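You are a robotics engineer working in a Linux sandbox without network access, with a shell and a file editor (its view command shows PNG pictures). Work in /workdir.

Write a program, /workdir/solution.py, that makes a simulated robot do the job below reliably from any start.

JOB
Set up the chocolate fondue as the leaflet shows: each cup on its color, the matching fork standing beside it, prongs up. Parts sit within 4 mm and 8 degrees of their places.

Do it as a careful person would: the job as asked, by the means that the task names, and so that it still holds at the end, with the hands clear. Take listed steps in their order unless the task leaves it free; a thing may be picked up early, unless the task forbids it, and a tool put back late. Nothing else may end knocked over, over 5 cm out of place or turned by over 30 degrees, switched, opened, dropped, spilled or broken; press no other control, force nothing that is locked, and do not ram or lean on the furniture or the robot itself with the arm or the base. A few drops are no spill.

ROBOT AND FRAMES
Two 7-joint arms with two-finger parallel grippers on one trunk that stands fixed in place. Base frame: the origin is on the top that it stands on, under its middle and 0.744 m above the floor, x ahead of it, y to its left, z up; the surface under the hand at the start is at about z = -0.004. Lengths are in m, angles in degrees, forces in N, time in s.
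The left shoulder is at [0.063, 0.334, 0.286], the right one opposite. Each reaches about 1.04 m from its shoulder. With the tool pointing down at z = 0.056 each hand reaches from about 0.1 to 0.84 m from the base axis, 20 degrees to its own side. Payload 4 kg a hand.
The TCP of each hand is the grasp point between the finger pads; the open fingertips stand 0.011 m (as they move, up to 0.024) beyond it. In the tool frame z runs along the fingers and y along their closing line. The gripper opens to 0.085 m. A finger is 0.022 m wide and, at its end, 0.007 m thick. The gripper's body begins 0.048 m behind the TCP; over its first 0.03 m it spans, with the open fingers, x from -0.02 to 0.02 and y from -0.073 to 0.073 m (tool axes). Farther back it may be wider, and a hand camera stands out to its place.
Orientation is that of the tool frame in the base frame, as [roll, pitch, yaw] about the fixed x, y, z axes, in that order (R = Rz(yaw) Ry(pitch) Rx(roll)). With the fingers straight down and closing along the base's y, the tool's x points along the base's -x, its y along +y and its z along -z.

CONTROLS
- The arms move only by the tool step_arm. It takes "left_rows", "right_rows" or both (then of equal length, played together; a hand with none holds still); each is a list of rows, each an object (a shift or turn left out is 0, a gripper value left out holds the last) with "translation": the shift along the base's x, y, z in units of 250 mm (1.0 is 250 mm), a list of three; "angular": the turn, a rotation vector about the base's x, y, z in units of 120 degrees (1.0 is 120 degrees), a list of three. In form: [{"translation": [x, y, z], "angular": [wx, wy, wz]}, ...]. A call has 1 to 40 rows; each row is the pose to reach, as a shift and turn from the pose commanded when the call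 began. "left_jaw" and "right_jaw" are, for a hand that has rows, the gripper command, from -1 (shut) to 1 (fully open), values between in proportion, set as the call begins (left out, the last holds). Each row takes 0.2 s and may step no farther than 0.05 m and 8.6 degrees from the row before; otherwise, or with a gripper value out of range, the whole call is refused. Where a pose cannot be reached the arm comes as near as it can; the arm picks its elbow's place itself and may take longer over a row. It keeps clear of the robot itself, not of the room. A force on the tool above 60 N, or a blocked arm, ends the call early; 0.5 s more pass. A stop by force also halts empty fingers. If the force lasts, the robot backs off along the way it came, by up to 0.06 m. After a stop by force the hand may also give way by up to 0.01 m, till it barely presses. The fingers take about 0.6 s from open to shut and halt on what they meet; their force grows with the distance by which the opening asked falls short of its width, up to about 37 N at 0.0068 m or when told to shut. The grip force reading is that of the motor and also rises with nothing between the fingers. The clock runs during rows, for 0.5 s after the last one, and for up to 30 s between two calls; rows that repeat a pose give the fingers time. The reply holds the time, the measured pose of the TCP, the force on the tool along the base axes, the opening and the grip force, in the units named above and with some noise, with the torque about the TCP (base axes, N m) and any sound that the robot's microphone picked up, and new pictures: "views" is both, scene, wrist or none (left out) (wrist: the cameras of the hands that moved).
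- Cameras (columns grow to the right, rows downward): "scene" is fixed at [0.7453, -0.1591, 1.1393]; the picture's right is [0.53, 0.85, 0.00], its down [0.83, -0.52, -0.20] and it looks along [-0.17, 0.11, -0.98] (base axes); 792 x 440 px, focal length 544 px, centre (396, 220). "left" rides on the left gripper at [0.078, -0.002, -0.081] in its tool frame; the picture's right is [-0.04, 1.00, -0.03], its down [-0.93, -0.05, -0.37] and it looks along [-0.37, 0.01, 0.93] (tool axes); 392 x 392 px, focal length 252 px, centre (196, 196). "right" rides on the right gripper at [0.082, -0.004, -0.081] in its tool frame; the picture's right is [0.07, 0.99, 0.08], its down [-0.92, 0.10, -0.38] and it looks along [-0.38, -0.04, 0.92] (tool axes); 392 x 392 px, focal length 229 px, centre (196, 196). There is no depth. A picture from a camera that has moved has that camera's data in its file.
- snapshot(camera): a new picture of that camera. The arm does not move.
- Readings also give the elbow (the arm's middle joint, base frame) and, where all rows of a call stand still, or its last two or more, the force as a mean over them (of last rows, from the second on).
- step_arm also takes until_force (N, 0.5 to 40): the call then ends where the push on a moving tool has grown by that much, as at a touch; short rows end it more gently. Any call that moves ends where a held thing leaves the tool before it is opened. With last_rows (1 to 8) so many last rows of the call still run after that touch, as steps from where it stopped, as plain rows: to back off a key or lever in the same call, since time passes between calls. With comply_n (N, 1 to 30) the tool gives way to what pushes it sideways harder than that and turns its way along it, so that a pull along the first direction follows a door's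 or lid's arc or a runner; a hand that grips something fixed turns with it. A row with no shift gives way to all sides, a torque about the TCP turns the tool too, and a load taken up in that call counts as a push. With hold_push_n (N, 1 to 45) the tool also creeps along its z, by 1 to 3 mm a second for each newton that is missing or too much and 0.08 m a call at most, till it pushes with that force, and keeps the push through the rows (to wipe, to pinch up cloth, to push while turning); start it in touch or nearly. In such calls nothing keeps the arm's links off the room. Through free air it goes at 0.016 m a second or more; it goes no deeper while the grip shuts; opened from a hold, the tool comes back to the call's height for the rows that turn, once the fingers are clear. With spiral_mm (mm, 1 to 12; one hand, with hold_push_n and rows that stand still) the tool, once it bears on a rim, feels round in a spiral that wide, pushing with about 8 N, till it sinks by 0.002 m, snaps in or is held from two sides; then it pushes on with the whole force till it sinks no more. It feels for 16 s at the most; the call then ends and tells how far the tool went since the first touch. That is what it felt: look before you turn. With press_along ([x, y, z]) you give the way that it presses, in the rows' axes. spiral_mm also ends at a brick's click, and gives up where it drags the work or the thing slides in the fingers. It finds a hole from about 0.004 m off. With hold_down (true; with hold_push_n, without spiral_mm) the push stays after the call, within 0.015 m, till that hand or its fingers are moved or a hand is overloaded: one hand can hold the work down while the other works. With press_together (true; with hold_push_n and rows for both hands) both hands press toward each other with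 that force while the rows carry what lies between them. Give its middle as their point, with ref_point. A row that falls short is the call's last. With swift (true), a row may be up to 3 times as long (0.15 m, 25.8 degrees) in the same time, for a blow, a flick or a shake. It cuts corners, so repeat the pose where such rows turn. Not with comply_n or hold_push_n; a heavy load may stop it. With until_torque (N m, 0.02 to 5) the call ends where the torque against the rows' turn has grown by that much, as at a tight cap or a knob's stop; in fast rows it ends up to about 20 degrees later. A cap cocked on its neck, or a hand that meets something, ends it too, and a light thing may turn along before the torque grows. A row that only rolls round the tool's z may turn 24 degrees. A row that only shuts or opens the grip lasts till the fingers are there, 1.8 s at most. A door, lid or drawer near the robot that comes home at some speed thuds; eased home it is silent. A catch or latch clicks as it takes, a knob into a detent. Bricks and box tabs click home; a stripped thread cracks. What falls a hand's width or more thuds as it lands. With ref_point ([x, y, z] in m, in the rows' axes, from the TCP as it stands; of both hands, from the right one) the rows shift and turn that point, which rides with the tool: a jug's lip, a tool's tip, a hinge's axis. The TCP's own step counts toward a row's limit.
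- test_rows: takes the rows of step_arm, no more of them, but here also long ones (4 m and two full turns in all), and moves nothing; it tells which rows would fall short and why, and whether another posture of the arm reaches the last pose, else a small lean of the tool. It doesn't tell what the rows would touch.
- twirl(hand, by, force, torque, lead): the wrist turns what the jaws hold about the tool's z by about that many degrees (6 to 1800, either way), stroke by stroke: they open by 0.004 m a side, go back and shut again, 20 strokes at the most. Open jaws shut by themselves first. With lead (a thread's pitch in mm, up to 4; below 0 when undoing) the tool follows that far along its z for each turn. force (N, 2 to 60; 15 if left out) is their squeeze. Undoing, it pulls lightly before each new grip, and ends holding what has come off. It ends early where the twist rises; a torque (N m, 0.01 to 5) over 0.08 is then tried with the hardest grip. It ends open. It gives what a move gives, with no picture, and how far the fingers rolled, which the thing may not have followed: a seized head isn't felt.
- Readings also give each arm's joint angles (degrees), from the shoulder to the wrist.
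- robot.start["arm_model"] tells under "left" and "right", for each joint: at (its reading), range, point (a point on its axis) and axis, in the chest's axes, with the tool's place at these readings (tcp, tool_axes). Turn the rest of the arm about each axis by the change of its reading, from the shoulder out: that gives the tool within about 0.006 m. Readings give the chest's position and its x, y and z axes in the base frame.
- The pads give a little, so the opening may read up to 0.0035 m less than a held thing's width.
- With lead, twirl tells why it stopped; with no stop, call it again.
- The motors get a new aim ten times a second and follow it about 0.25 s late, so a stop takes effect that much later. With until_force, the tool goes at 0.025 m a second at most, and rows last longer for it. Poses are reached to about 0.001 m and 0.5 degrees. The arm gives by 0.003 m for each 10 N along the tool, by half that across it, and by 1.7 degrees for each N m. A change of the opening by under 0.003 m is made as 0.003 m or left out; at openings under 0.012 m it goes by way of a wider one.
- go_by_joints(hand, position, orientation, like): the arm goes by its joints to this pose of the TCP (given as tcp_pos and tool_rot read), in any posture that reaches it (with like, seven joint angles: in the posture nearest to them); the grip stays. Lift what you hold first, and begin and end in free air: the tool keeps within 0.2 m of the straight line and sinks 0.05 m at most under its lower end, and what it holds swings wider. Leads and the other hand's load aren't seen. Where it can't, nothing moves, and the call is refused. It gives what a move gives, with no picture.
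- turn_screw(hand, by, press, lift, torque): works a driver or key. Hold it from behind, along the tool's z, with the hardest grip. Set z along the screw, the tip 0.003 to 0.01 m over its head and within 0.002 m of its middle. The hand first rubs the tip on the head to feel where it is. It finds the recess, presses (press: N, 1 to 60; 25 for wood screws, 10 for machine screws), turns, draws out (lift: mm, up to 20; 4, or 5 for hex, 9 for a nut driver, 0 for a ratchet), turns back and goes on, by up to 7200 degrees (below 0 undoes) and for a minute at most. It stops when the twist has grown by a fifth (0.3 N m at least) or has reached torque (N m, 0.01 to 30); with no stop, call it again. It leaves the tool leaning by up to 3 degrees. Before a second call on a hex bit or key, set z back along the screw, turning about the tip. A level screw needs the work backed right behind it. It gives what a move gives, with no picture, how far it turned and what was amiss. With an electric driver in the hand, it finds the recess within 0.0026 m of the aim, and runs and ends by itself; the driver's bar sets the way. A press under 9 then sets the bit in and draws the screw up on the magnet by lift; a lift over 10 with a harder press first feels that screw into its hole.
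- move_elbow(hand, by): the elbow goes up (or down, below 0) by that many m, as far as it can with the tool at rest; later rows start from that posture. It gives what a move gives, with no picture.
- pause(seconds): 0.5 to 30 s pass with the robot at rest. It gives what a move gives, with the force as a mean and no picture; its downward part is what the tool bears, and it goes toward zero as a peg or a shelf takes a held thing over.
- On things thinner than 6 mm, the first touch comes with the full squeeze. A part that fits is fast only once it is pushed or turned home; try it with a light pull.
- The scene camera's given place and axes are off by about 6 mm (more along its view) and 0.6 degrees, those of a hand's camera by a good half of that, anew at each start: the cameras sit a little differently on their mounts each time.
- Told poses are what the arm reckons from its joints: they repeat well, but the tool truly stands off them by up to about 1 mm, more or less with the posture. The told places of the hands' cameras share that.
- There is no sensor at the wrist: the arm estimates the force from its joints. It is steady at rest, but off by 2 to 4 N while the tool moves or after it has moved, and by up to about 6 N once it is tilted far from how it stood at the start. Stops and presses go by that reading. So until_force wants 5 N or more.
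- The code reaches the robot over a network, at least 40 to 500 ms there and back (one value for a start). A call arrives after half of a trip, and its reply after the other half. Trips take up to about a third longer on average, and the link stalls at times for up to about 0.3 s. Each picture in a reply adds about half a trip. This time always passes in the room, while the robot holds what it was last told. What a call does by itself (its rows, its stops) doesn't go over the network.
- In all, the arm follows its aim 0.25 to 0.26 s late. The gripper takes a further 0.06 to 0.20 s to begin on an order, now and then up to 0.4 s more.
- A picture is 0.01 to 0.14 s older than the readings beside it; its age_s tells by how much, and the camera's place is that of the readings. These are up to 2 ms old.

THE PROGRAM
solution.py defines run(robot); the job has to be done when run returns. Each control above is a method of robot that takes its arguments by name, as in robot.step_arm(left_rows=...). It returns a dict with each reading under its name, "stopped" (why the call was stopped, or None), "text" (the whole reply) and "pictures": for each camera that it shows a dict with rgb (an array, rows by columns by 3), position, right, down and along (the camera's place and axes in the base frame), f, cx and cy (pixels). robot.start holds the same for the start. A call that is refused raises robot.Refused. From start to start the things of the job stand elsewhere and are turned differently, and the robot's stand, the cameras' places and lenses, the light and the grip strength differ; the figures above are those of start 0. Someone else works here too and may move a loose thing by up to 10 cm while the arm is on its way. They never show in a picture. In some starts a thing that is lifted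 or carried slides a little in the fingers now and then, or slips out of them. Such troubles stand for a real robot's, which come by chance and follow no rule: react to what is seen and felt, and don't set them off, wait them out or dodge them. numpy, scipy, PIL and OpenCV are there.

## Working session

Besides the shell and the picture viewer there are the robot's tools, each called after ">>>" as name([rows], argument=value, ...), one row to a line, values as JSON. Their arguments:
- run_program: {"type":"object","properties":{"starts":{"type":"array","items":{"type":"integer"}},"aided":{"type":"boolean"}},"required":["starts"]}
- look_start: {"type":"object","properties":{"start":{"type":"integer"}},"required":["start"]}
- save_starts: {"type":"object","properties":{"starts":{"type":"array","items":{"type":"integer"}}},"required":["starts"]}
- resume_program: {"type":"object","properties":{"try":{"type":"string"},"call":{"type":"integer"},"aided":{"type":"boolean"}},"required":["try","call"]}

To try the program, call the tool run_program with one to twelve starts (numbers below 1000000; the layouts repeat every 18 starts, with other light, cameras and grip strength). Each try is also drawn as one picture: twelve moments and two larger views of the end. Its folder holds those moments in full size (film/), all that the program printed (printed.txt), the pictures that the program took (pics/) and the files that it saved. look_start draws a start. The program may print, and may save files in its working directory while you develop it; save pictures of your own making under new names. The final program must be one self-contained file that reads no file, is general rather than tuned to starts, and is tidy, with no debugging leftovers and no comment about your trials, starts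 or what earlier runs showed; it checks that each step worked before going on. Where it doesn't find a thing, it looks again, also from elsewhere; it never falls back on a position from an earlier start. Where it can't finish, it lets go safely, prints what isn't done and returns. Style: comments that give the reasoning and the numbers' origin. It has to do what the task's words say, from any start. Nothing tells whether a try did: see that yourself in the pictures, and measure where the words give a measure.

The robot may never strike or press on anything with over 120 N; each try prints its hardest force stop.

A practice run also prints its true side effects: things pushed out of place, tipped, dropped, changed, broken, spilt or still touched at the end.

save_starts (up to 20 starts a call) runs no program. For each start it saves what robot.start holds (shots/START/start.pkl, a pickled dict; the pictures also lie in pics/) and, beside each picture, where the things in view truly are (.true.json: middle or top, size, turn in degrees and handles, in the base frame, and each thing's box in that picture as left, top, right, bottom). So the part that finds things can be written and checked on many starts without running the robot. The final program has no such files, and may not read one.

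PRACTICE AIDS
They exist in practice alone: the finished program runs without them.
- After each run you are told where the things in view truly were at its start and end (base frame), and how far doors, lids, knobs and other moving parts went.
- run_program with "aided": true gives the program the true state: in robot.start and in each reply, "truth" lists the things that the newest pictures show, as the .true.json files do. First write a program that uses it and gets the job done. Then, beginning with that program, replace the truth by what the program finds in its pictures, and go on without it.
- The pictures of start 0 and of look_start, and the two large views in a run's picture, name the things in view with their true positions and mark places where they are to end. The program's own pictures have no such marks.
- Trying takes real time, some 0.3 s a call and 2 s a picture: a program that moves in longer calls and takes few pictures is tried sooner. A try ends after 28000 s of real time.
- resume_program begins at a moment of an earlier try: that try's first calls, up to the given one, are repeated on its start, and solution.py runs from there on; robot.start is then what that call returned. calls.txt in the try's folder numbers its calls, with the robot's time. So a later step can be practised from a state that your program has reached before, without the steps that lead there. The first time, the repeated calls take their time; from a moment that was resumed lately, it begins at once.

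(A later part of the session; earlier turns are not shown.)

```bash
cd /workdir && cat dev/p5_*.py dev/p6_*.py
```

```text
# ---------------------------------------------------------------- pictures

def ramp(value, zero, one):
    return np.clip((value - zero) / (one - zero), 0, 1)


def sample(image, pixels):
    """The image's values at these (column, row) places, 0 outside it."""
    flat = pixels.reshape(-1, 2)
    grid = np.zeros((len(flat) // 256 + 1, 256, 2), np.float32)
    grid.reshape(-1, 2)[:len(flat)] = flat
    values = cv2.remap(image, grid, None, cv2.INTER_LINEAR).reshape((-1,) + image.shape[2:])
    return values[:len(flat)].reshape(pixels.shape[:-1] + image.shape[2:])


# Hue, its spread under colour casts, and least saturation. Wood has the hues of the warm three,
# but a saturation under 0.65.
COLOURS = {"red": (-2, 15, 0.6), "orange": (22, 10, 0.66), "yellow": (50, 16, 0.66),
           "green": (125, 40, 0.35), "blue": (218, 28, 0.4), "purple": (288, 35, 0.35)}


class View:
    """A hand camera's picture, with the means to go between it and the room."""

    def __init__(self, picture, arm):
        self.arm, self.opening = arm, arm.opening
        self.load = [Thing(arm.load.kind, arm.pose @ arm.load.pose)] if arm.load else []
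        axes = np.array([picture["right"], picture["down"], picture["along"]]).T
        self.told = Pose(picture["position"], axes)
        self.mount = arm.pose.shifted(-arm.offset).inverse() @ self.told
        self.f, self.centre = picture["f"], np.array([picture["cx"], picture["cy"]]) - 0.5
        self.rgb = cv2.GaussianBlur(np.asarray(picture["rgb"], np.float32), (0, 0), 0.7)
        self.take_calibration()

    def take_calibration(self):
        """Work out where the camera truly was, and which of its pixels the hand leaves free."""
        arm, (rows, columns) = self.arm, self.rgb.shape[:2]
        self.pose, self.tints = self.corrected(arm.mount_error, arm.offset), {}
        pixels = np.stack(np.meshgrid(np.arange(columns), np.arange(rows)), -1)
        rays = unit(np.dstack([(pixels - self.centre) / self.f, np.ones((rows, columns))]))
        self.free = np.ones((rows, columns), np.uint8)
        to_camera = self.mount.nudged(arm.mount_error).inverse()
        palm = arm.balls[:3] * (1, 1, 1, 1.2)
        for *centre, radius in np.vstack([finger_balls(self.opening), palm]):
            centre = to_camera(centre)
            self.free[rays @ centre > np.sqrt(centre @ centre - (radius + MM) ** 2)] = 0

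    def corrected(self, mount_error, offset):
        return self.told.nudged(mount_error).shifted(offset)

    def project(self, points, pose=None):
        local = (pose or self.pose).inverse()(points)
        return local[..., :2] / np.maximum(local[..., 2:], 0.01) * self.f + self.centre

    def tint(self, look):
        """For each pixel, from 0 to 255, how well it suits a colour or one of the other looks below."""
        if look not in self.tints:
            hue, saturation, value = cv2.split(cv2.cvtColor(self.rgb, cv2.COLOR_RGB2HSV))
            value = value / np.percentile(value[self.free > 0], 70)
            if look in COLOURS:
                middle, spread, vivid = COLOURS[look]
                tint = (ramp(np.abs(wrap(hue - middle)), spread + 3, spread - 3)
                        * ramp(saturation, vivid - 0.1, vivid + 0.05))
            elif look == "dark":
                tint = ramp(value, 0.65, 0.4) * ramp(saturation * value, 0.22, 0.1)
            elif look in ("grey", "pale"):
                tint = ramp(saturation, 0.55, 0.25)
            elif look == "wood":
                tint = ramp(np.abs(hue - 38), 22, 12) * ramp(np.abs(saturation - 0.5), 0.28, 0.15)
            else:
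                tint = np.ones_like(value)
            self.tints[look] = (255 * tint).astype(np.uint8)
        return self.tints[look]

    def border(self, look, inside, outside):
        """From 0 to 1, how well these pairs of pixels show the border of a thing with that look."""
        a, b = sample(self.rgb, inside), sample(self.rgb, outside)
        own, other = (sample(self.tint(look), pixels) / np.float32(255) for pixels in (inside, outside))
        if look == "pale":  # in any light, the wooden table is warmer in colour than steel or paper
            warmth = [(c[..., 0] - c[..., 2]) / (c.max(-1) + 1) for c in (a, b)]
            return own * ramp(warmth[1] - warmth[0], 0.03, 0.12)
        step = norm(np.maximum(b - a, 0) if look == "dark" else b - a)
        if look in ("grey", "any"):  # steel on steel shows only as a thin line
            step = np.maximum(step, norm(2 * sample(self.rgb, (inside + outside) / 2) - a - b))
        step = (step / (0.04 * norm(a + b) + 7)) ** 2  # 1 for a step that is just above the grain
        return step / (1 + step) * np.clip(own - 2 * np.maximum(other - own, 0), 0, 1)

    def uncovered(self, things, point=None):
        """The free pixels, less those of the things that are nearer to the camera than the point."""
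        free = self.free.copy()
        for thing in things:
            if 0.03 < (thing.centre - self.pose.p) @ self.pose.axis and (
                    point is None or norm(thing.centre - self.pose.p) < norm(point - self.pose.p)):
                for solid in thing.kind.solids:
                    pixels = self.project(thing.pose(solid.points)).round().astype(np.int32)
                    cv2.fillConvexPoly(free, cv2.convexHull(pixels), 0)
        return free

    def without(self, things):
        """The same picture with these things blanked out."""
        view = copy.copy(self)
        view.free = self.uncovered(things)
        return view


# ---------------------------------------------------------------- finding things in pictures

def outline(points, pose, view, most=60):
    """Evenly spaced ones of these points on their silhouette, with its normals in the picture."""
    pixels = view.project(pose(points))
    hull = cv2.convexHull(pixels.astype(np.float32), returnPoints=False)[:, 0]
    hull = np.append(hull, hull[0])
    sides = np.diff(pixels[hull], axis=0)
    way = np.append(0, np.cumsum(norm(sides) + 1e-9))
    count = int(np.clip(way[-1] / 2.5, 8, most))
    at = (np.arange(count) + 0.5) * way[-1] / count
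    on = np.stack([np.interp(at, way, points[hull, k]) for k in range(3)], 1)
    return on, unit(sides[np.searchsorted(way, at) - 1])[:, ::-1] * (1, -1)


def likeness(features, pose, shifts, views, slack=2.0):
    """For each shift of the pose, the share of the features' outlines that the pictures show."""
    shown, visible = np.zeros(len(shifts)), np.full(len(shifts), 10.0)  # a glimpse proves little
    for view, (points, look) in itertools.product(views, features):
        on, normals = outline(points, pose, view, 28)
        pixels = view.project(pose(on) + shifts[:, None])
        free = sample(view.free, pixels)
        shown += np.sum(free * view.border(look, pixels - slack * normals, pixels + slack * normals), 1)
        visible += free.sum(1)
    return shown / visible


class Edges:
    """The edges that a picture shows across a thing's expected outline, up to reach pixels off."""

    def __init__(self, features, pose, view, free, reach):
        self.view, self.steps = view, np.arange(-reach, reach + 0.1, 0.5)
        columns = []
        for points, look in features:
            on, normals = outline(points, pose, view)
            pixels = view.project(pose(on))
            seen = (sample(free, pixels - 2 * normals) & sample(free, pixels + 2 * normals)) > 0
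            on, normals, pixels = on[seen], normals[seen], pixels[seen]
            n = normals[:, None]
            across = pixels[:, None] + n * self.steps[:, None]
            before, here, after = (norm(sample(view.rgb, across + n * (t + 1))
                                        - sample(view.rgb, across + n * (t - 1))) for t in (-0.5, 0, 0.5))
            weights = view.border(look, across - 2 * n, across + 2 * n) * (here > before) * (here >= after)
            summit = (after - before) / np.maximum(2 * here - before - after, 1e-3) / 4
            columns.append((on, pixels, normals, weights, self.steps + np.clip(summit, -0.25, 0.25)))
        self.points, self.pixels, self.normals, self.weights, self.offsets = map(np.vstack, zip(*columns))

    def moved(self, pose, camera=None):
        """How far outward each point of the outline lies with the thing at this pose."""
        return np.sum((self.view.project(pose(self.points), camera) - self.pixels) * self.normals, 1)

    def nearest(self, moved, width=1.2):
        """Offset and weight of the best edge about that far outward of each point."""
        weights = self.weights * np.exp(-0.5 * ((self.offsets - moved[:, None]) / width) ** 4)
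        best = np.arange(len(moved)), weights.argmax(1)
        return self.offsets[best], weights[best]


def fit(features, pose, views, spread, pivot, covers=()):
    """Lay the features' outlines on the pictures' edges. Returns the pose and the share that fits.

    spread is how far the pose may be off: three shifts (mm) along the pivot's axes and three
    turns (degrees) about them. covers are the pictures' usable pixels, if not all free ones."""
    spread = np.append(np.multiply(spread[:3], MM), np.radians(spread[3:]))
    covers = covers or [view.free for view in views]
    random = np.random.default_rng(0)

    def posed(x):
        return pivot.nudged(x[:6] * spread) @ pivot.inverse() @ pose

    def linearised(x, reach):
        edges = [Edges(features, posed(x), view, free, reach) for view, free in zip(views, covers)]
        slopes = [np.concatenate([e.moved(posed(x + 1e-3 * d)) for e in edges]) / 1e-3 for d in np.eye(7)]
        slopes[6] += 0.3  # a seventh unknown: blur makes an outline some tenths of a pixel wider
        return edges, np.stack(slopes, 1)

    x = np.zeros(7)
    slopes = linearised(x, 1)[1] if views and features else []
    if len(slopes) < 8:
        return pose, 0.0

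    # First a random search over the whole spread, since the nearest edge is often a wrong one.
    reach = int(np.clip(2.5 * norm(slopes).max(), 3, 40))
    edges, slopes = linearised(x, reach)
    table = np.pad(np.vstack([e.weights for e in edges]), ((0, 0), (4, 4)))
    table = ndimage.grey_dilation(table, structure=-np.abs(np.arange(-3.0, 4))[None] ** 2 / 12)
    tries = x[None]
    for width in (1.0, 0.4, 0.15, 0.05):
        tries = np.vstack([tries, np.resize(tries, (1500, 7)) + width * random.normal(size=(1500, 7))])
        column = np.clip(np.rint(2 * (tries @ slopes.T + reach) + 4), 0, table.shape[1] - 1).astype(int)
        merit = table[np.arange(len(table)), column].mean(1) - 0.008 * np.sum(tries ** 2, 1)
        tries = tries[np.argsort(-merit)[:12]]
    x = tries[0]

    # Then least squares. Neighbouring points err alike, so each counts as good to 1 pixel only.
    for _ in range(3):
        edges, slopes = linearised(x, 3)
        offsets, weights = np.hstack([e.nearest(np.full(len(e.points), 0.3 * x[6])) for e in edges])
        weighted = slopes.T * weights
        x = x + np.linalg.solve(weighted @ slopes + np.eye(7), weighted @ (offsets - 0.3 * x[6]) - x)
    return posed(x), float(weights.sum() / (len(weights) + 4))


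def best_views(views, point, most=6):
    """The nearest of the views that show this point."""
    showing = [view for view in views if sample(view.free, view.project(point))]
    return sorted(showing, key=lambda view: norm(view.pose.p - point))[:most]


def candidates(kind, attitude, spins, views, area, others, count):
    """Sweep a thing in this attitude over the area. Returns its likeliest distinct poses."""
    step = kind.grid
    xs, ys = (np.arange(low, high, step) for low, high in zip(*area))
    places = np.stack(np.meshgrid(xs, ys, [0.0]), -1).reshape(-1, 3)
    tinted, visible = np.zeros((2, len(places)))
    for view, point in itertools.product(views, attitude(kind.core)):
        pixels = view.project(places + point)
        tinted += sample(view.tint(kind.look) * view.free, pixels) / 255
        visible += sample(view.free, pixels)
    # One picture alone can't tell a thing on the table from one on the floor far behind it.
    places = places[tinted > np.maximum(0.4 * visible, 1.1 * len(kind.core))]
    foot = attitude(kind.middle) * (1, 1, 0) + Z * attitude.p[2]
    places = places[gaps(others, (places + foot + Z * 4 * MM)[:, None]).min(1) > 0]

    # Within a tile of 20 grid steps a thing shows a camera much the same silhouette.
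    tiles = np.floor(places / (20 * step)) @ (1, 1000, 0)
    found = []
    for tile in np.unique(tiles):
        here = places[tiles == tile]
        middle = here.mean(0)
        near = best_views(views, attitude(kind.middle) + middle)
        for spin in spins:
            pose = Pose(middle, turn(Z, spin)) @ attitude
            merit = likeness(kind.features, pose, here - middle, near, step / (1.4 * MM))
            found += [(merit[k], pose.shifted(here[k] - middle)) for k in np.argsort(-merit)[:12]]
    distinct = []
    for _, pose in sorted(found, key=lambda f: -f[0]):
        if all(norm(pose(kind.middle) - other(kind.middle)) > 4 * step for other in distinct):
            distinct.append(pose)
            if len(distinct) == count:
                break
    return distinct


def find(kind, attitude, views, area, others, count=5):
    """Where things of this kind may stand or lie in this attitude, as (share that fits, pose)."""
    leaning = abs(attitude.axis[2]) < 0.99
    period = 360 if leaning else kind.period
    stride = np.degrees(1.2 * kind.grid / norm(kind.solids[0].points - kind.middle).max())
    loose = 0.7 * kind.grid / MM
    found = []
    for pose in candidates(kind, attitude, np.arange(0, period or 1, stride), views, area, others, count):
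        near = best_views(views, pose(kind.middle))
        spread = loose, loose, 2, 0, 0, stride * bool(period)
        pose, share = fit(kind.features, pose, near, spread, Pose(pose(kind.middle)))
        if kind.pointer:
            if kind.name == "pot":
                ways = [pose @ Pose(R=turn(Z, spin)) for spin in range(0, 360, 2)]
            else:
                ways = [pose, pose @ Pose(2 * kind.middle, turn(Y, 180))]
            pose = max(ways, key=lambda way: likeness(kind.pointer, way, np.zeros((1, 3)), near, 1.3))
            spread = 4, 4, 0.5, 0, 0, 3
            pose = fit(kind.features + kind.pointer, pose, near, spread, Pose(pose(kind.middle)))[0]
        if len(near) > 1 and gaps(others, pose(kind.middle)[None]).min() > 0:
            found.append((share, pose))
    return sorted(found, key=lambda f: -f[0])


def find_tray(views, area, table, parts):
    """Trays differ by up to 10 cm, so find a usual one and then move each side onto the true rim."""
    found, usual = [(0, None)], tray((147, 112))
    covers = [view.uncovered(parts) for view in views]
    for _, pose in find(usual, table.pose, views, area, [table], 4)[:2]:
        pose.p[2], corner, sides = table.pose.p[2], usual.skin.max(0), []
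        for k in range(4):
            side, changes = pose @ Pose(R=turn(Z, 90 * k)), np.arange(-0.05, 0.11, MM)
            along = np.outer(np.linspace(-0.8, 0.8, 15), corner[1 - k % 2] * Y) + corner[2] * Z
            rim = np.outer(corner[k % 2] + changes, X)[:, None] + along
            shown, visible = 0, 10
            for view, cover in zip(views, covers):
                inside, outside = (view.project(side(rim + way * 2.5 * MM * X)) for way in (-1, 1))
                free = sample(cover, inside) & sample(cover, outside)
                shown, visible = shown + free * view.border("pale", inside, outside), visible + free.sum(1)
            merit = ndimage.uniform_filter(shown.sum(1) / visible, 5) - 2 * np.abs(changes)
            sides.append(corner[k % 2] + changes[merit.argmax()])
        high, low = np.reshape(sides, (2, 2))
        kind, pose = tray((high + low) / 2 / MM - 14), pose @ Pose(np.append(high - low, 0) / 2)
        pose, share = fit(kind.features, pose, best_views(views, pose.p), (1, 1, 0, 0, 0, 0.5), pose)
        found.append((share, Thing(kind, pose)))
    return max(found, key=lambda f: f[0])
```

```bash
cd /workdir && cat dev/p7_*.py dev/p8_*.py
```

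```text
# ---------------------------------------------------------------- the board

# Places on the board's top from its middle, in mm at full size. Its x runs along it.
WELLS = np.array([(end * 111.6, side * 64, 0) for end in (-1, 1) for side in (1, 0, -1)])
FORK_HOLES = np.array([(end * 161, side * 64, 0) for end in (-1, 1) for side in (1, 0, -1)])
POST_HOLES = np.array([(end * 46, side * 46, 0) for end in (-1, 1) for side in (1, -1)])


def hole_features(size, holes=np.vstack([FORK_HOLES, POST_HOLES])):
    return [((circle(6.2) + hole) * size, "dark") for hole in holes]


def locate_board(views, area, heights, size):
    """Find the six spots of colour, each at its height. Returns a rough pose, their order and the merit."""
    step = 4 * MM
    xs, ys = (np.arange(low, high, step) for low, high in zip(*area))
    places = np.stack(np.meshgrid(xs, ys, [0.0], indexing="ij"), -1)[:, :, 0]
    tints, visible = np.zeros((2, len(COLOURS)) + places.shape[:2])
    for view, (k, colour) in itertools.product(views, enumerate(COLOURS)):
        pixels = view.project(places + heights[colour] * Z)
        tints[k] += sample(view.tint(colour) * view.free, pixels) / 255
        visible[k] += sample(view.free, pixels)
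    # A spot is 7 steps across, with other colours around it.
    spots = ndimage.uniform_filter(tints / (visible + 0.1), (1, 7, 7))
    spots = spots - ndimage.uniform_filter(spots, (1, 17, 17))
    any_spot, found = spots.max(0), []
    for spin in np.arange(0, 180, 1.5):
        cells = np.rint(WELLS * size @ turn(Z, spin).T / step).astype(int)[:, :2]
        merit = np.mean([np.roll(any_spot, -cell, (0, 1)) for cell in cells], 0)
        at = np.unravel_index(merit.argmax(), merit.shape)
        found.append((merit[at], Pose(places[at], turn(Z, spin)), (cells + at) % merit.shape))
    merit, pose, cells = max(found, key=lambda f: f[0])
    order = linear_sum_assignment(-spots[:, cells[:, 0], cells[:, 1]].T)[1]
    colours = [list(COLOURS)[k] for k in order]
    if WELLS[colours.index("yellow"), 1] > 0:  # the leaflet has the pot's handle on yellow's side
        pose, colours = spun(pose, 180, pose.p), colours[::-1]
    return pose, colours, merit


def calibrate(arms, views, board, size):
    """From the board's holes in many pictures: its pose, the set's size and the cameras' errors.

    Returns the pose, the size and the share of the holes' outlines that then fit."""
    def unpack(x):
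        offsets = np.zeros(3), x[17:20]
        return (board.nudged([*x[:3], 0, 0, x[3]]), 1 + x[4],
                {arm: (x[5 + 6 * k:11 + 6 * k], offsets[k]) for k, arm in enumerate(arms)})

    def misfit(x):
        pose, scale, errors = unpack(x)
        pose = Pose(pose.p, pose.R * scale)
        return np.concatenate([x / prior] + [
            (e.moved(pose, e.view.corrected(*errors[e.view.arm])) - offsets) * np.sqrt(weights)
            for e, offsets, weights in matches])

    prior = np.array([0.02] * 3 + [0.1, 0.1] + ([0.004] * 3 + [0.007] * 3) * 2 + [0.001] * 3)
    features, x = hole_features(size), np.zeros(20)
    for spread in ((5, 5, 8, 0.5, 0.5, 2), (1, 1, 1, 0.2, 0.2, 0.3)):
        pose, scale, _ = unpack(x)
        matches = []
        for view in best_views(views, pose.p, len(views)):
            own, share = fit(features, Pose(pose.p, pose.R * scale), [view], spread, pose)
            if share > 0.4:
                edges = Edges(features, own, view, view.free, 3)
                matches.append((edges, *edges.nearest(edges.moved(own))))
        x = least_squares(misfit, x, loss="cauchy", x_scale=prior).x
        pose, scale, errors = unpack(x)
        for arm in arms:
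            arm.correct(*errors[arm])
        for view in views:
            view.take_calibration()
    residuals = np.abs(misfit(x)[len(x):])
    return pose, size * scale, np.sum(residuals < 1) / (len(residuals) + 200)


# ---------------------------------------------------------------- the things of the set

class Kind:
    """The shape and looks of one sort of thing. Its frame stands on the middle of its foot.

    Figures are given in mm at full size; size is the length of such a millimetre in this set.
    The first solid's silhouette and the rims find the thing; a second solid tells which way it
    points, out of the ways that the first leaves open."""

    def __init__(self, name, size, look, solids, rims=(), core=0, period=0, grid=3):
        self.name, self.size, self.look, self.grid = name, size, look, grid * MM
        self.period = period  # the span of headings that need telling apart; 0 if it is round
        self.solids = [solid.scaled(size) for solid in solids]
        body = self.solids[0]
        self.features = [(body.points, look)]
        self.features += [(circle(r, z) * size, look if look in COLOURS else "any") for r, z in rims]
        self.pointer = [(solid.points, "any") for solid in self.solids[1:2]]
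        self.radius = norm(body.points[:, :2]).max()
        self.middle = (body.points.min(0) + body.points.max(0)) / 2
        self.core = self.middle + circle(core * size, 0, 6 if core else 1)  # these show its look
        self.skin = np.vstack([solid.skin() for solid in self.solids])
        self.extent, self.height = norm(self.skin).max(), self.skin[:, 2].max()

    def distance(self, points):
        return np.min([solid.distance(points) for solid in self.solids], 0)


class Thing:
    def __init__(self, kind, pose):
        self.kind, self.pose = kind, pose

    @property
    def centre(self):
        return self.pose(self.kind.middle)


def tray(half):
    return Kind("tray", MM, "pale", [Solid([(0, 8), (13.5, 14)], half=half, wall=5)],
                core=90, period=180, grid=10)


def catalogue(size):
    handle = Pose((0, -52, 45), turn(X, 88))
    sheet = Pose(5 * Z, turn(Y, 60)) @ Pose((-148, 0, 0))
    kinds = [
        Kind("table", MM, "any", [Solid([(-50, 0), (0, 0)], half=(2000, 2000))]),
        Kind("board", size, "any", [Solid([(-24, 10), (0, 10)], half=(170, 90))]),
        Kind("pillar", MM, "any", [Solid([(0, 65), (360, 75)])]),
        Kind("leaflet", MM, "pale", [Solid([(-3, 1), (0, 1)], half=(148, 210), place=sheet)],
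             period=90, grid=15),
        Kind("block", size, "wood", [Solid([(0, 4), (16, 4)], half=(32, 32))], period=90),
        Kind("holder", size, "grey", [Solid([(0, 23), (17, 23)])], rims=[(23.2, 16.5), (20.1, 16.5)]),
        Kind("tea light", size, "grey", [Solid([(0, 19), (15.6, 19)])], rims=[(19, 15.6)]),
        Kind("post", size, "dark", [Solid([(0, 6), (73, 6), (74, 3.2), (81, 3.2), (84, 1.5)])], grid=2.5),
        Kind("rest", size, "dark", [Solid([(0, 9), (8, 9)], half=(49, 49), bore=37)],
             rims=[(37, 8)], core=47, period=90),
        Kind("pot", size, "grey", [Solid([(0, 34), (8, 37), (9, 48), (14, 51.5), (62, 53)], wall=5),
                                   Solid([(0, 9), (51, 10.5)], place=handle)], rims=[(53, 62), (49, 62)]),
    ]
    for colour in COLOURS:
        kinds.append(Kind(colour + " cup", size, colour, [Solid([(0, 19.9), (35, 25.5), (36, 24.7)])],
                          rims=[(23, 36)], core=18))
        kinds.append(Kind(colour + " fork", size, colour, [
            Solid([(0, 4.9), (1, 5.9), (84, 5.9), (85, 4.9)]), Solid([(85, 1.3), (160, 1.3)]),
            Solid([(160, 4), (190, 4)])]))
    return {kind.name: kind for kind in kinds}
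```

```bash
cd /workdir && cat dev/p9_*.py dev/pa_*.py
```

```text
# ---------------------------------------------------------------- what stands where

class Part(Thing):
    """A thing with a seat on the board, into which it sinks by so much and with so much play (mm)."""

    def __init__(self, kind, seat, sink, play):
        super().__init__(kind, None)
        self.sort = kind.name.split()[-1]
        # A fork's prongs spread along its own y, and on the leaflet along the board.
        self.seat = Pose(np.multiply(seat, kind.size), turn(Z, 90 * (self.sort == "fork")))
        self.sink, self.play = sink * kind.size, play * MM
        # Tilt and height at the start: on a tray 4 mm thick, and the rest on 8 mm strips too.
        self.as_delivered = {"fork": (90, 4), "rest": (0, 12)}.get(self.sort, (0, 4))
        self.seated = self.aligned = False
        self.origin = None  # where it was first picked up
        self.failed = []  # tool poses at which taking it went wrong


class Scene:
    """Keeps the poses of all things on the table, as the two hand cameras find them."""

    AREA = np.array([(0.15, -0.68), (0.85, 0.68)])  # all that the hands can reach
    SURE = 0.33  # a true fit has about half of its outline on edges or more

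    def __init__(self, arms):
        self.arms, self.kinds = arms, catalogue(0.965 * MM)
        self.table = Thing(self.kinds["table"], Pose())
        self.board, self.parts, self.trays, self.blocks = None, [], [], []
        self.pillars = [Thing(self.kinds["pillar"], Pose(arm.chain.shoulder * (1, 1, 0))) for arm in arms]
        # Until the leaflet is found, keep off one anywhere between the arms.
        self.leaflets = [Thing(self.kinds["leaflet"], Pose((0.36, y, 0))) for y in (-0.1, 0.1)]

    def things(self, without=None):
        things = [self.table, self.board] + self.pillars + self.leaflets + self.trays + self.blocks + self.parts
        return [thing for thing in things if thing and thing.pose and thing is not without]

    def travel(self, arm, goal, things=None, drop=0.0):
        """Only one arm is out at a time, so they can't meet."""
        things = things or self.things()
        for other in self.arms:
            if other is not arm and norm(other.pose.p - other.home.p) > 0.02:
                other.travel(other.home, things)
        arm.travel(goal, things, drop)

    # ---- looking

    def look_at(self, arm, point, distance, spin=0, tilt=-12):
        """Take a picture from as near to this standpoint as the arm comes. Returns one view or none.

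        Spin 0 has the camera on the far side. The part of its picture that the fingers leave free
        looks 12 degrees inward, so tilt -12 looks straight down."""
        # Things may not be where they are thought to be, so keep over the tallest of them.
        tops = [part.pose(part.kind.skin)[:, 2].max() for part in self.parts if part.pose]
        things = self.things() + [Thing(self.table.kind, Pose(max(tops, default=0.09) * Z))]
        changes = np.array(list(itertools.product(
            range(-60, 61, 20), range(-24, 25, 8), (-0.06, -0.03, 0, 0.05, 0.1, 0.15))))
        R = np.array([tool_rotation(arm.bearing(point) + 180 + spin + s, tilt + t) for s, t, _ in changes])
        sight = arm.camera + np.outer(distance + changes[:, 2], turn(Y, -12) @ Z)
        p = point - np.einsum("nij,nj->ni", R, sight)
        q, cost = arm.chain.easiest(p, R)
        cost += np.abs(changes) @ (1 / 30, 1 / 12, 1 / 0.05)
        cost[arm.clearance(q, p, R, things, arm.opening, arm.load).min(1) < 0.02] = np.inf
        best = cost.argmin()
        if np.isinf(cost[best]):
            return []
        self.travel(arm, Pose(p[best], R[best]), things)
        return [arm.picture()]

    def look_around(self, point, distance=0.28, arm=None):
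        """Pictures of one place from three sides."""
        arm = arm or min(self.arms, key=lambda arm: norm(arm.chain.shoulder - point))
        if arm.load is None:
            arm.set_opening(arm.FULL_OPENING)
        return [view for spin, tilt in ((-80, 8), (0, -20), (80, 8))
                for view in self.look_at(arm, point, distance, spin, tilt)]

    def look_over_half(self, arm, spin=0):
        """Overlapping pictures of the half of the table on this arm's side."""
        side = np.sign(arm.chain.shoulder[1])
        arm.set_opening(arm.FULL_OPENING)
        return [view for x, y in ((0.42, 0.46), (0.6, 0.46), (0.6, 0.25), (0.42, 0.25), (0.52, 0.02))
                for view in self.look_at(arm, np.array([x, side * y, 0]), 0.34, spin)]

    # ---- finding

    def survey(self, spin):
        """Find the board, calibrate the cameras on it, and then find everything else."""
        size, views = self.kinds["board"].size, []
        for arm in self.arms:
            views += self.look_over_half(arm, spin)
            board, colours, merit = locate_board(views, self.AREA, dict.fromkeys(COLOURS, 0.012), size)
            if merit < 0.3:
                raise Trouble("the board is not to be seen")
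            # Turns and tilts tell the camera's errors from the board's pose.
            for turned, tilt in ((-110, -12), (-70, 15), (0, -35), (70, 15), (110, -12)):
                views += self.look_at(arm, board.p, 0.27, turned, tilt)
            views += self.look_at(arm, np.array([0.34, 0, 0.03]), 0.38, -arm.bearing(board.p), 15)
        board, size, share = calibrate(self.arms, views, board.shifted(0.018 * Z), size)
        if share < 0.6:
            raise Trouble("the board's holes are not to be seen")

        kinds = self.kinds = catalogue(size)
        self.board, self.table.pose = Thing(kinds["board"], board), Pose((board.p[2] - 24 * size) * Z)
        self.parts = (  # in the leaflet's order
            [Part(kinds[f"{c} cup"], well - 6 * Z, 6, 2) for c, well in zip(colours, WELLS)]
            + [Part(kinds["holder"], -6 * Z, 6, 1), Part(kinds["tea light"], 3 * Z, 8, 1.3)]
            + [Part(kinds["post"], hole - 16 * Z, 16, 1.2) for hole in POST_HOLES]
            + [Part(kinds["rest"], 58 * Z, 10, 1.8), Part(kinds["pot"], 58 * Z, 8, 2)]
            + [Part(kinds[f"{c} fork"], hole - 18 * Z, 18, 1.2) for c, hole in zip(colours, FORK_HOLES)])
        self.find_leaflet(views)
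        self.take_stock(views)

    def find_leaflet(self, views):
        """It stands between the arms and faces away from them, give or take 45 degrees."""
        kind, attitude = self.kinds["leaflet"], Pose(self.table.pose.p, turn(Z, -45))
        for _, pose in find(kind, attitude, views, [(0.2, -0.2), (0.4, 0.2)], [self.table], 8)[:1]:
            near = best_views(views, pose(kind.middle))
            pose, share = fit(kind.features, pose, near, (2, 40, 0, 0, 0, 0.5), pose)
            if share > 0.45:
                self.leaflets = [Thing(kind, pose)]

    def take_stock(self, views):
        """Find the parts that are not yet seated, the two trays and the block that holds the posts."""
        loose = [part for part in self.parts if not part.seated]
        for part in loose:
            part.pose = None
        self.trays, self.blocks = [], []
        # The small plain parts come last, when the places of the others are ruled out.
        plain = [part for part in loose if part.sort in ("holder", "light", "post")]
        for parts in ([part for part in loose if part not in plain], plain):
            self.find_parts(parts, views)
        for area in ([(0.3, -0.6), (0.7, -0.15)], [(0.3, 0.15), (0.7, 0.6)]):
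            share, found = find_tray(views, area, self.table, [part for part in self.parts if part.pose])
            self.trays += [found] * (share > self.SURE)
        block = self.kinds["block"]
        for share, pose in find(block, self.table.pose.shifted(4 * block.size * Z), views,
                                [(0.3, 0.15), (0.7, 0.6)], [self.table], 3)[:1]:
            self.blocks += [Thing(block, pose)] * (share > 0.45)
        for part in loose:
            if part.pose:
                self.set_on_floor(part, views, 7 * MM)

    def find_parts(self, parts, views):
        """Give each part a place of its own, so that all of them together fit the pictures best."""
        found = [(kind, share, pose) for kind, part in {part.kind: part for part in parts}.items()
                 for share, pose in find(kind, self.attitude(kind, *part.as_delivered), views, self.AREA,
                                         self.things(), 8 if part.sort == "post" else 4)
                 if share > self.SURE]
        centres = np.array([pose(kind.middle) for kind, _, pose in found])
        merit, poses = np.zeros((len(parts), len(found))), {}
        for (kind, share, pose), centre in zip(found, centres):
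            place = np.argmax(norm(centres - centre) < 0.011)
            for k, part in enumerate(parts):
                if part.kind is kind and share > merit[k, place]:
                    merit[k, place], poses[k, place] = share, pose
        for k, place in zip(*linear_sum_assignment(-merit)):
            parts[k].pose = poses.get((k, place))

    def floor(self, point):
        """The height of the board, tray or table under this point."""
        for thing, level in [(self.board, 24)] + [(tray, 4) for tray in self.trays]:
            if np.all(np.abs(thing.pose.inverse()(point)[:2]) < thing.kind.solids[0].half[:2] + 0.012):
                return self.table.pose.p[2] + level * self.board.kind.size
        return self.table.pose.p[2]

    def set_on_floor(self, part, views, doubt):
        """The floor's height is better known than a fitted one. The rest starts on strips 8 mm high."""
        over = part.pose(part.kind.solids[0].points)[:, 2].min() - self.floor(part.centre)
        if part.sort == "rest" and over > 4 * MM:
            over -= 8 * part.kind.size
        if abs(over) < doubt:
            part.pose = part.pose.shifted(-over * Z)
            part.pose = self.refit(part, views, (2, 2, 0, 0, 0, 2))[0]

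    def attitude(self, kind, tilt, level):
        """Tilted so, with its middle over the base's origin and its lowest point level mm over the table."""
        R = turn(Y, tilt)
        lowest = np.min(kind.solids[0].points @ R[2])
        return Pose((-R[0] @ kind.middle, 0, self.table.pose.p[2] + level * kind.size - lowest), R)

    def search(self, part, views):
        """Find a part that may have fallen: first roughly in these pictures, then from close by."""
        if part.pose:
            part.pose, share = self.refit(part, self.look_around(part.centre, 0.24), (2, 2, 0, 0, 0, 2))
            if share > 0.52:
                return
        kind, part.pose = part.kind, None
        others = [thing for thing in self.things() if thing not in self.blocks]
        alike = [other for other in self.parts if other.pose and other.kind.look == kind.look]
        alike += self.pillars + self.leaflets * (len(self.leaflets) == 1)

        def sweep(views, area, tilts, levels, count):
            views = [view.without(alike) for view in views]
            found = [one for tilt, level in itertools.product(tilts, levels)
                     for one in find(kind, self.attitude(kind, tilt, level), views, area, others, count)]
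            return [pose for _, pose in sorted(found, key=lambda one: -one[0])]

        # It may lie on the table or a tray, on the board, on the cups or in the pot.
        places = [pose(kind.middle) for pose in sweep(views, self.AREA, (0, 90), (2, 24, 54, 88), 3)]
        places = [p for k, p in enumerate(places) if all(norm(p - q) > 0.04 for q in places[:k])]
        best = 0.45, None, None
        for place in places[:4]:
            close = self.look_around(place, 0.24)
            levels = [level for level in range(2, 130, 11) if level * MM < place[2] + 0.04]
            tilts = range(0, 91 if part.sort == "fork" else 181, 15)
            for part.pose in sweep(close, place[:2] + [[-0.04], [0.04]], tilts, levels[-6:], 1)[:12]:
                for spread in ((3, 3, 5, 6, 6, 3), (1, 1, 1, 1.5, 1.5, 1)):
                    part.pose, share = self.refit(part, close, spread)
                # A shadow beside another thing can look like a part that is half hidden by it.
                share = (share + fit(kind.features, part.pose, close, np.zeros(6), part.pose)[1]) / 2
                best = max(best, (share, part.pose, close), key=lambda one: one[0])
            if best[0] > 0.65:
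                break
        _, part.pose, close = best
        if part.pose:
            self.set_on_floor(part, close, 3 * MM)

    def look_again(self, wanted, spin):
        """Something is not where it was, and it may have shoved other things: find them all anew."""
        views = [view for arm in self.arms for view in self.look_over_half(arm, spin)]
        self.find_board(views)
        self.take_stock(views)
        if wanted and not wanted.seated:
            self.search(wanted, views)

    def refit(self, part, views, spread, sunk=0.0):
        """Fit a part near its pose, less its sunk foot and what other parts hide. Returns pose and share."""
        kind, pivot = part.kind, Pose(part.centre)
        others = [other for other in self.parts if other.pose  # but not the one that it lies on or in
                  and norm((other.centre - part.centre)[:2]) > other.kind.radius]
        covers = [view.uncovered(others, part.centre) for view in views]
        features = [(np.maximum(points, (-1, -1, sunk)), look) for points, look in kind.features]
        pose, share = fit(features, part.pose, views, spread, pivot, covers)
        if part.sort == "pot":
            turned, handle_share = fit(kind.pointer, pose, views, (0, 0, 0, 0, 0, 5), pose, covers)
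            pose = turned if handle_share > self.SURE else pose
        elif part.sort == "fork":
            pose = fit(features + kind.pointer, pose, views, spread, pivot, covers)[0]
        return pose, share

    def fit_board(self, pose, views, spread, by_cups=False):
        """Fit the board by its open holes, leaving out what the parts on it and in the hand hide."""
        seated = [part for part in self.parts if part.seated]
        features = [feature for feature in hole_features(self.board.kind.size)
                    if all(norm(feature[0].mean(0)[:2] - part.seat.p[:2]) > MM for part in seated)]
        cups = [part for part in seated if part.sort == "cup" and by_cups and len(features) < 5]
        features += [((self.board.pose.inverse() @ cup.pose)(points), look)
                     for cup in cups for points, look in cup.kind.features]
        hiding = [Thing(part.kind, pose @ part.seat) for part in seated if part not in cups]
        return fit(features, pose, views, spread, pose, [view.uncovered(hiding + view.load) for view in views])

    def sight_board(self, view):
        """The board's pose as this hand sees it, which takes out the arm's own error. None if it moved."""
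        board = self.board.pose
        pose, share = self.fit_board(board, [view], (1, 1, 0.5, 0, 0, 0.2))
        if share > self.SURE:
            return pose if norm(pose.p - board.p) < 2 * MM else None
        # With the holes out of sight, the parts on it at least show whether it is still there.
        features = [(part.pose(part.kind.solids[0].points), part.kind.look)
                    for part in self.parts if part.seated and part.sort in ("cup", "rest")]
        share = fit(features, Pose(), [view], (1, 1, 1, 0, 0, 0.2), board, [view.uncovered(view.load)])[1]
        return board if share > 0.25 else None

    def find_board(self, views):
        """Find the board anew; what is seated on it has gone along with it."""
        old, size = self.board.pose, self.board.kind.size
        heights = {cup.kind.look: old.p[2] + (20 if cup.seated else -6) * size for cup in self.parts[:6]}
        found = []
        for pose in (old, locate_board(views, self.AREA, heights, size)[0].shifted(old.p[2] * Z)):
            for spread in ((6, 6, 0, 0, 0, 2), (1, 1, 0, 0, 0, 0.3)):
                pose, share = self.fit_board(pose, best_views(views, pose.p), spread, by_cups=True)
            found.append((share, pose))
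        share, pose = max(found, key=lambda one: one[0])
        if share < self.SURE:
            raise Trouble("the board is not to be found")
        for thing in [self.board] + [part for part in self.parts if part.seated]:
            thing.pose = pose @ old.inverse() @ thing.pose


# ---------------------------------------------------------------- choosing how to take a part

HOVER = 0.06  # the hand stops this far over a part or seat to look at it

Grasp = collections.namedtuple("Grasp", "tool width opening cost")  # tool: in the part's frame
Plan = collections.namedtuple("Plan", "cost arm grasp")


def grasps(part):
    """The ways to hold a part, leaving out those that its symmetry repeats."""
    size = part.kind.size

    def grasp(contact, depth, width, spin, tilt, spare, cost):
        """The fingertips reach depth beyond the contact; they come in with spare more than width."""
        R = tool_rotation(spin, tilt)
        tcp = np.multiply(contact, size) + (depth * size - fingertip(width * size)) * R[:, 2]
        return Grasp(Pose(tcp, R), width * size, width * size + spare * MM, cost + 12 / spare)

    def rod(heights):
        """For a lying rod, a corner of each fingertip comes to 0.7 mm over the floor."""
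        return [grasp(height * Z, (5.2 - 11.5 * np.cos(np.radians(tilt))) / np.sin(np.radians(tilt)),
                      11.8, 0, sense * tilt, spare, (90 - tilt) / 40 + abs(height - heights[0]) / 8)
                for height in heights[:3 if part.origin else 1]
                for tilt in (40, 45, 50, 56, 62, 70, 80, 90) for sense in (1, -1) for spare in (14, 8, 4)]

    def from_above(height, depth, width, tilts):
        tilts = tilts if upright(part.pose) else (0, 12, 24, 36, 48, 60)
        return [grasp(height * Z, depth, width, 0, tilt, spare, abs(tilt) / 10)
                for tilt in {*tilts, *np.negative(tilts)} for spare in (16, 7)]

    if part.sort == "cup":
        options = from_above(35, 16, 51, (0, 12, 24))
    elif part.sort == "holder":  # the fingertips stay over the 6 mm that sink into the board
        options = from_above(12, 4.3, 45.5, (0, 6))
    elif part.sort == "light":
        options = from_above(12, 2.5, 36.5, (0, 6))
    elif part.sort == "post":
        options = from_above(62, 8, 11.8, (0, 10, 20)) if part.pose.axis[2] > 0.7 else rod((52, 60, 40))
    elif part.sort == "rest":  # by one of its sides, with a finger in the big hole
        options = [grasp((0, 46.5, 4), 3.2, 21, spin, 0, spare, 0)
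                   for spin in (0, 180) for spare in (16, 8)]
    elif part.sort == "pot":  # by its wall, since it would swing down on its handle
        options = [grasp(turn(Z, around) @ (0, 51, 48), 12, 6, around + flip, tilt, 20, abs(tilt) / 6)
                   for around in range(-135, 136, 15) for flip in (0, 180) for tilt in (0, -12, 12)]
    else:
        options = rod((64, 74, 46))
    return sorted(options, key=lambda option: option.cost)


def upright(pose):
    return pose.axis[2] > 0.98


def equivalents(kind, pose):
    """The turns about its axis after which a thing is the same.

    Of those of a round thing that leans, the two that make its y, the closing line, level."""
    spins = range(0, 360, 360 if kind.name == "pot" else kind.period or 15)
    if len(spins) > 4 and abs(pose.axis[2]) < 0.7:
        spins = heading(pose.R[2]) + np.array([0, 180])
    return [Pose(R=turn(Z, spin)) for spin in spins]


def rate(arm, tools, opening, things):
    """The cost of coming down to each tool pose: strain of the arm plus nearness to things."""
    p, R = stacked(tools)
    q, cost = arm.chain.easiest(p + HOVER * Z, R, HOVER)
    ok = np.isfinite(cost) & (R[:, 2, 2] < 0.05)
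    cost[~ok] = np.inf
    if ok.any():
        gap = np.min([arm.clearance(q[ok], p[ok] + lift * Z, R[ok], things, opening)
                      for lift in (0, 0.012, 0.03, HOVER)], 0)
        gap[:, -1] -= arm.ROOM  # to the other arm
        # The fingers' balls are a little oversize, so a slight overlap is only costly.
        cost[ok] += np.where(gap > -3 * MM, 4 * np.exp(-np.maximum(gap, -0.01) / (4 * MM)), np.inf).sum(1)
    return cost


def placings(arm, part, grasp, goal, things):
    """The tool poses that bring a part so held to the goal, and their costs."""
    turns = equivalents(part.kind, goal)
    tools = [goal @ turned @ grasp.tool for turned in turns]
    cost = rate(arm, tools, grasp.opening, things)
    if part.sort == "fork":  # its prongs will have to be twisted into line afterwards
        cost += [(wrap(heading(turned.R[:, 0]), 180) / 50) ** 2 for turned in turns]
    return tools, cost


def plan(arms, part, start, goal, things):
    """The best arm and grasp to bring a part from one pose to another, or None."""
    best = Plan(np.inf, None, None)
    for arm, grasp in itertools.product(arms, grasps(part)):
        own_gap = part.kind.distance(grasp.tool(arm.balls[:, :3])) - arm.balls[:, 3]
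        if grasp.cost > best.cost or own_gap.min() < 0:
            continue
        holds = [turned @ grasp.tool for turned in equivalents(part.kind, start)]
        tools = [start @ hold for hold in holds]
        cost = grasp.cost + rate(arm, tools, grasp.opening, things)
        for failed in part.failed:
            cost += [4 * (norm(t.p - failed.p) < 0.01 and norm(rotvec(t.R @ failed.R.T)) < 20) for t in tools]
        if cost.min() < best.cost:
            total = cost.min() + placings(arm, part, grasp, goal, things)[1].min()
            if total < best.cost:
                best = Plan(total, arm, grasp._replace(tool=holds[cost.argmin()]))
    return best if best.arm else None
```

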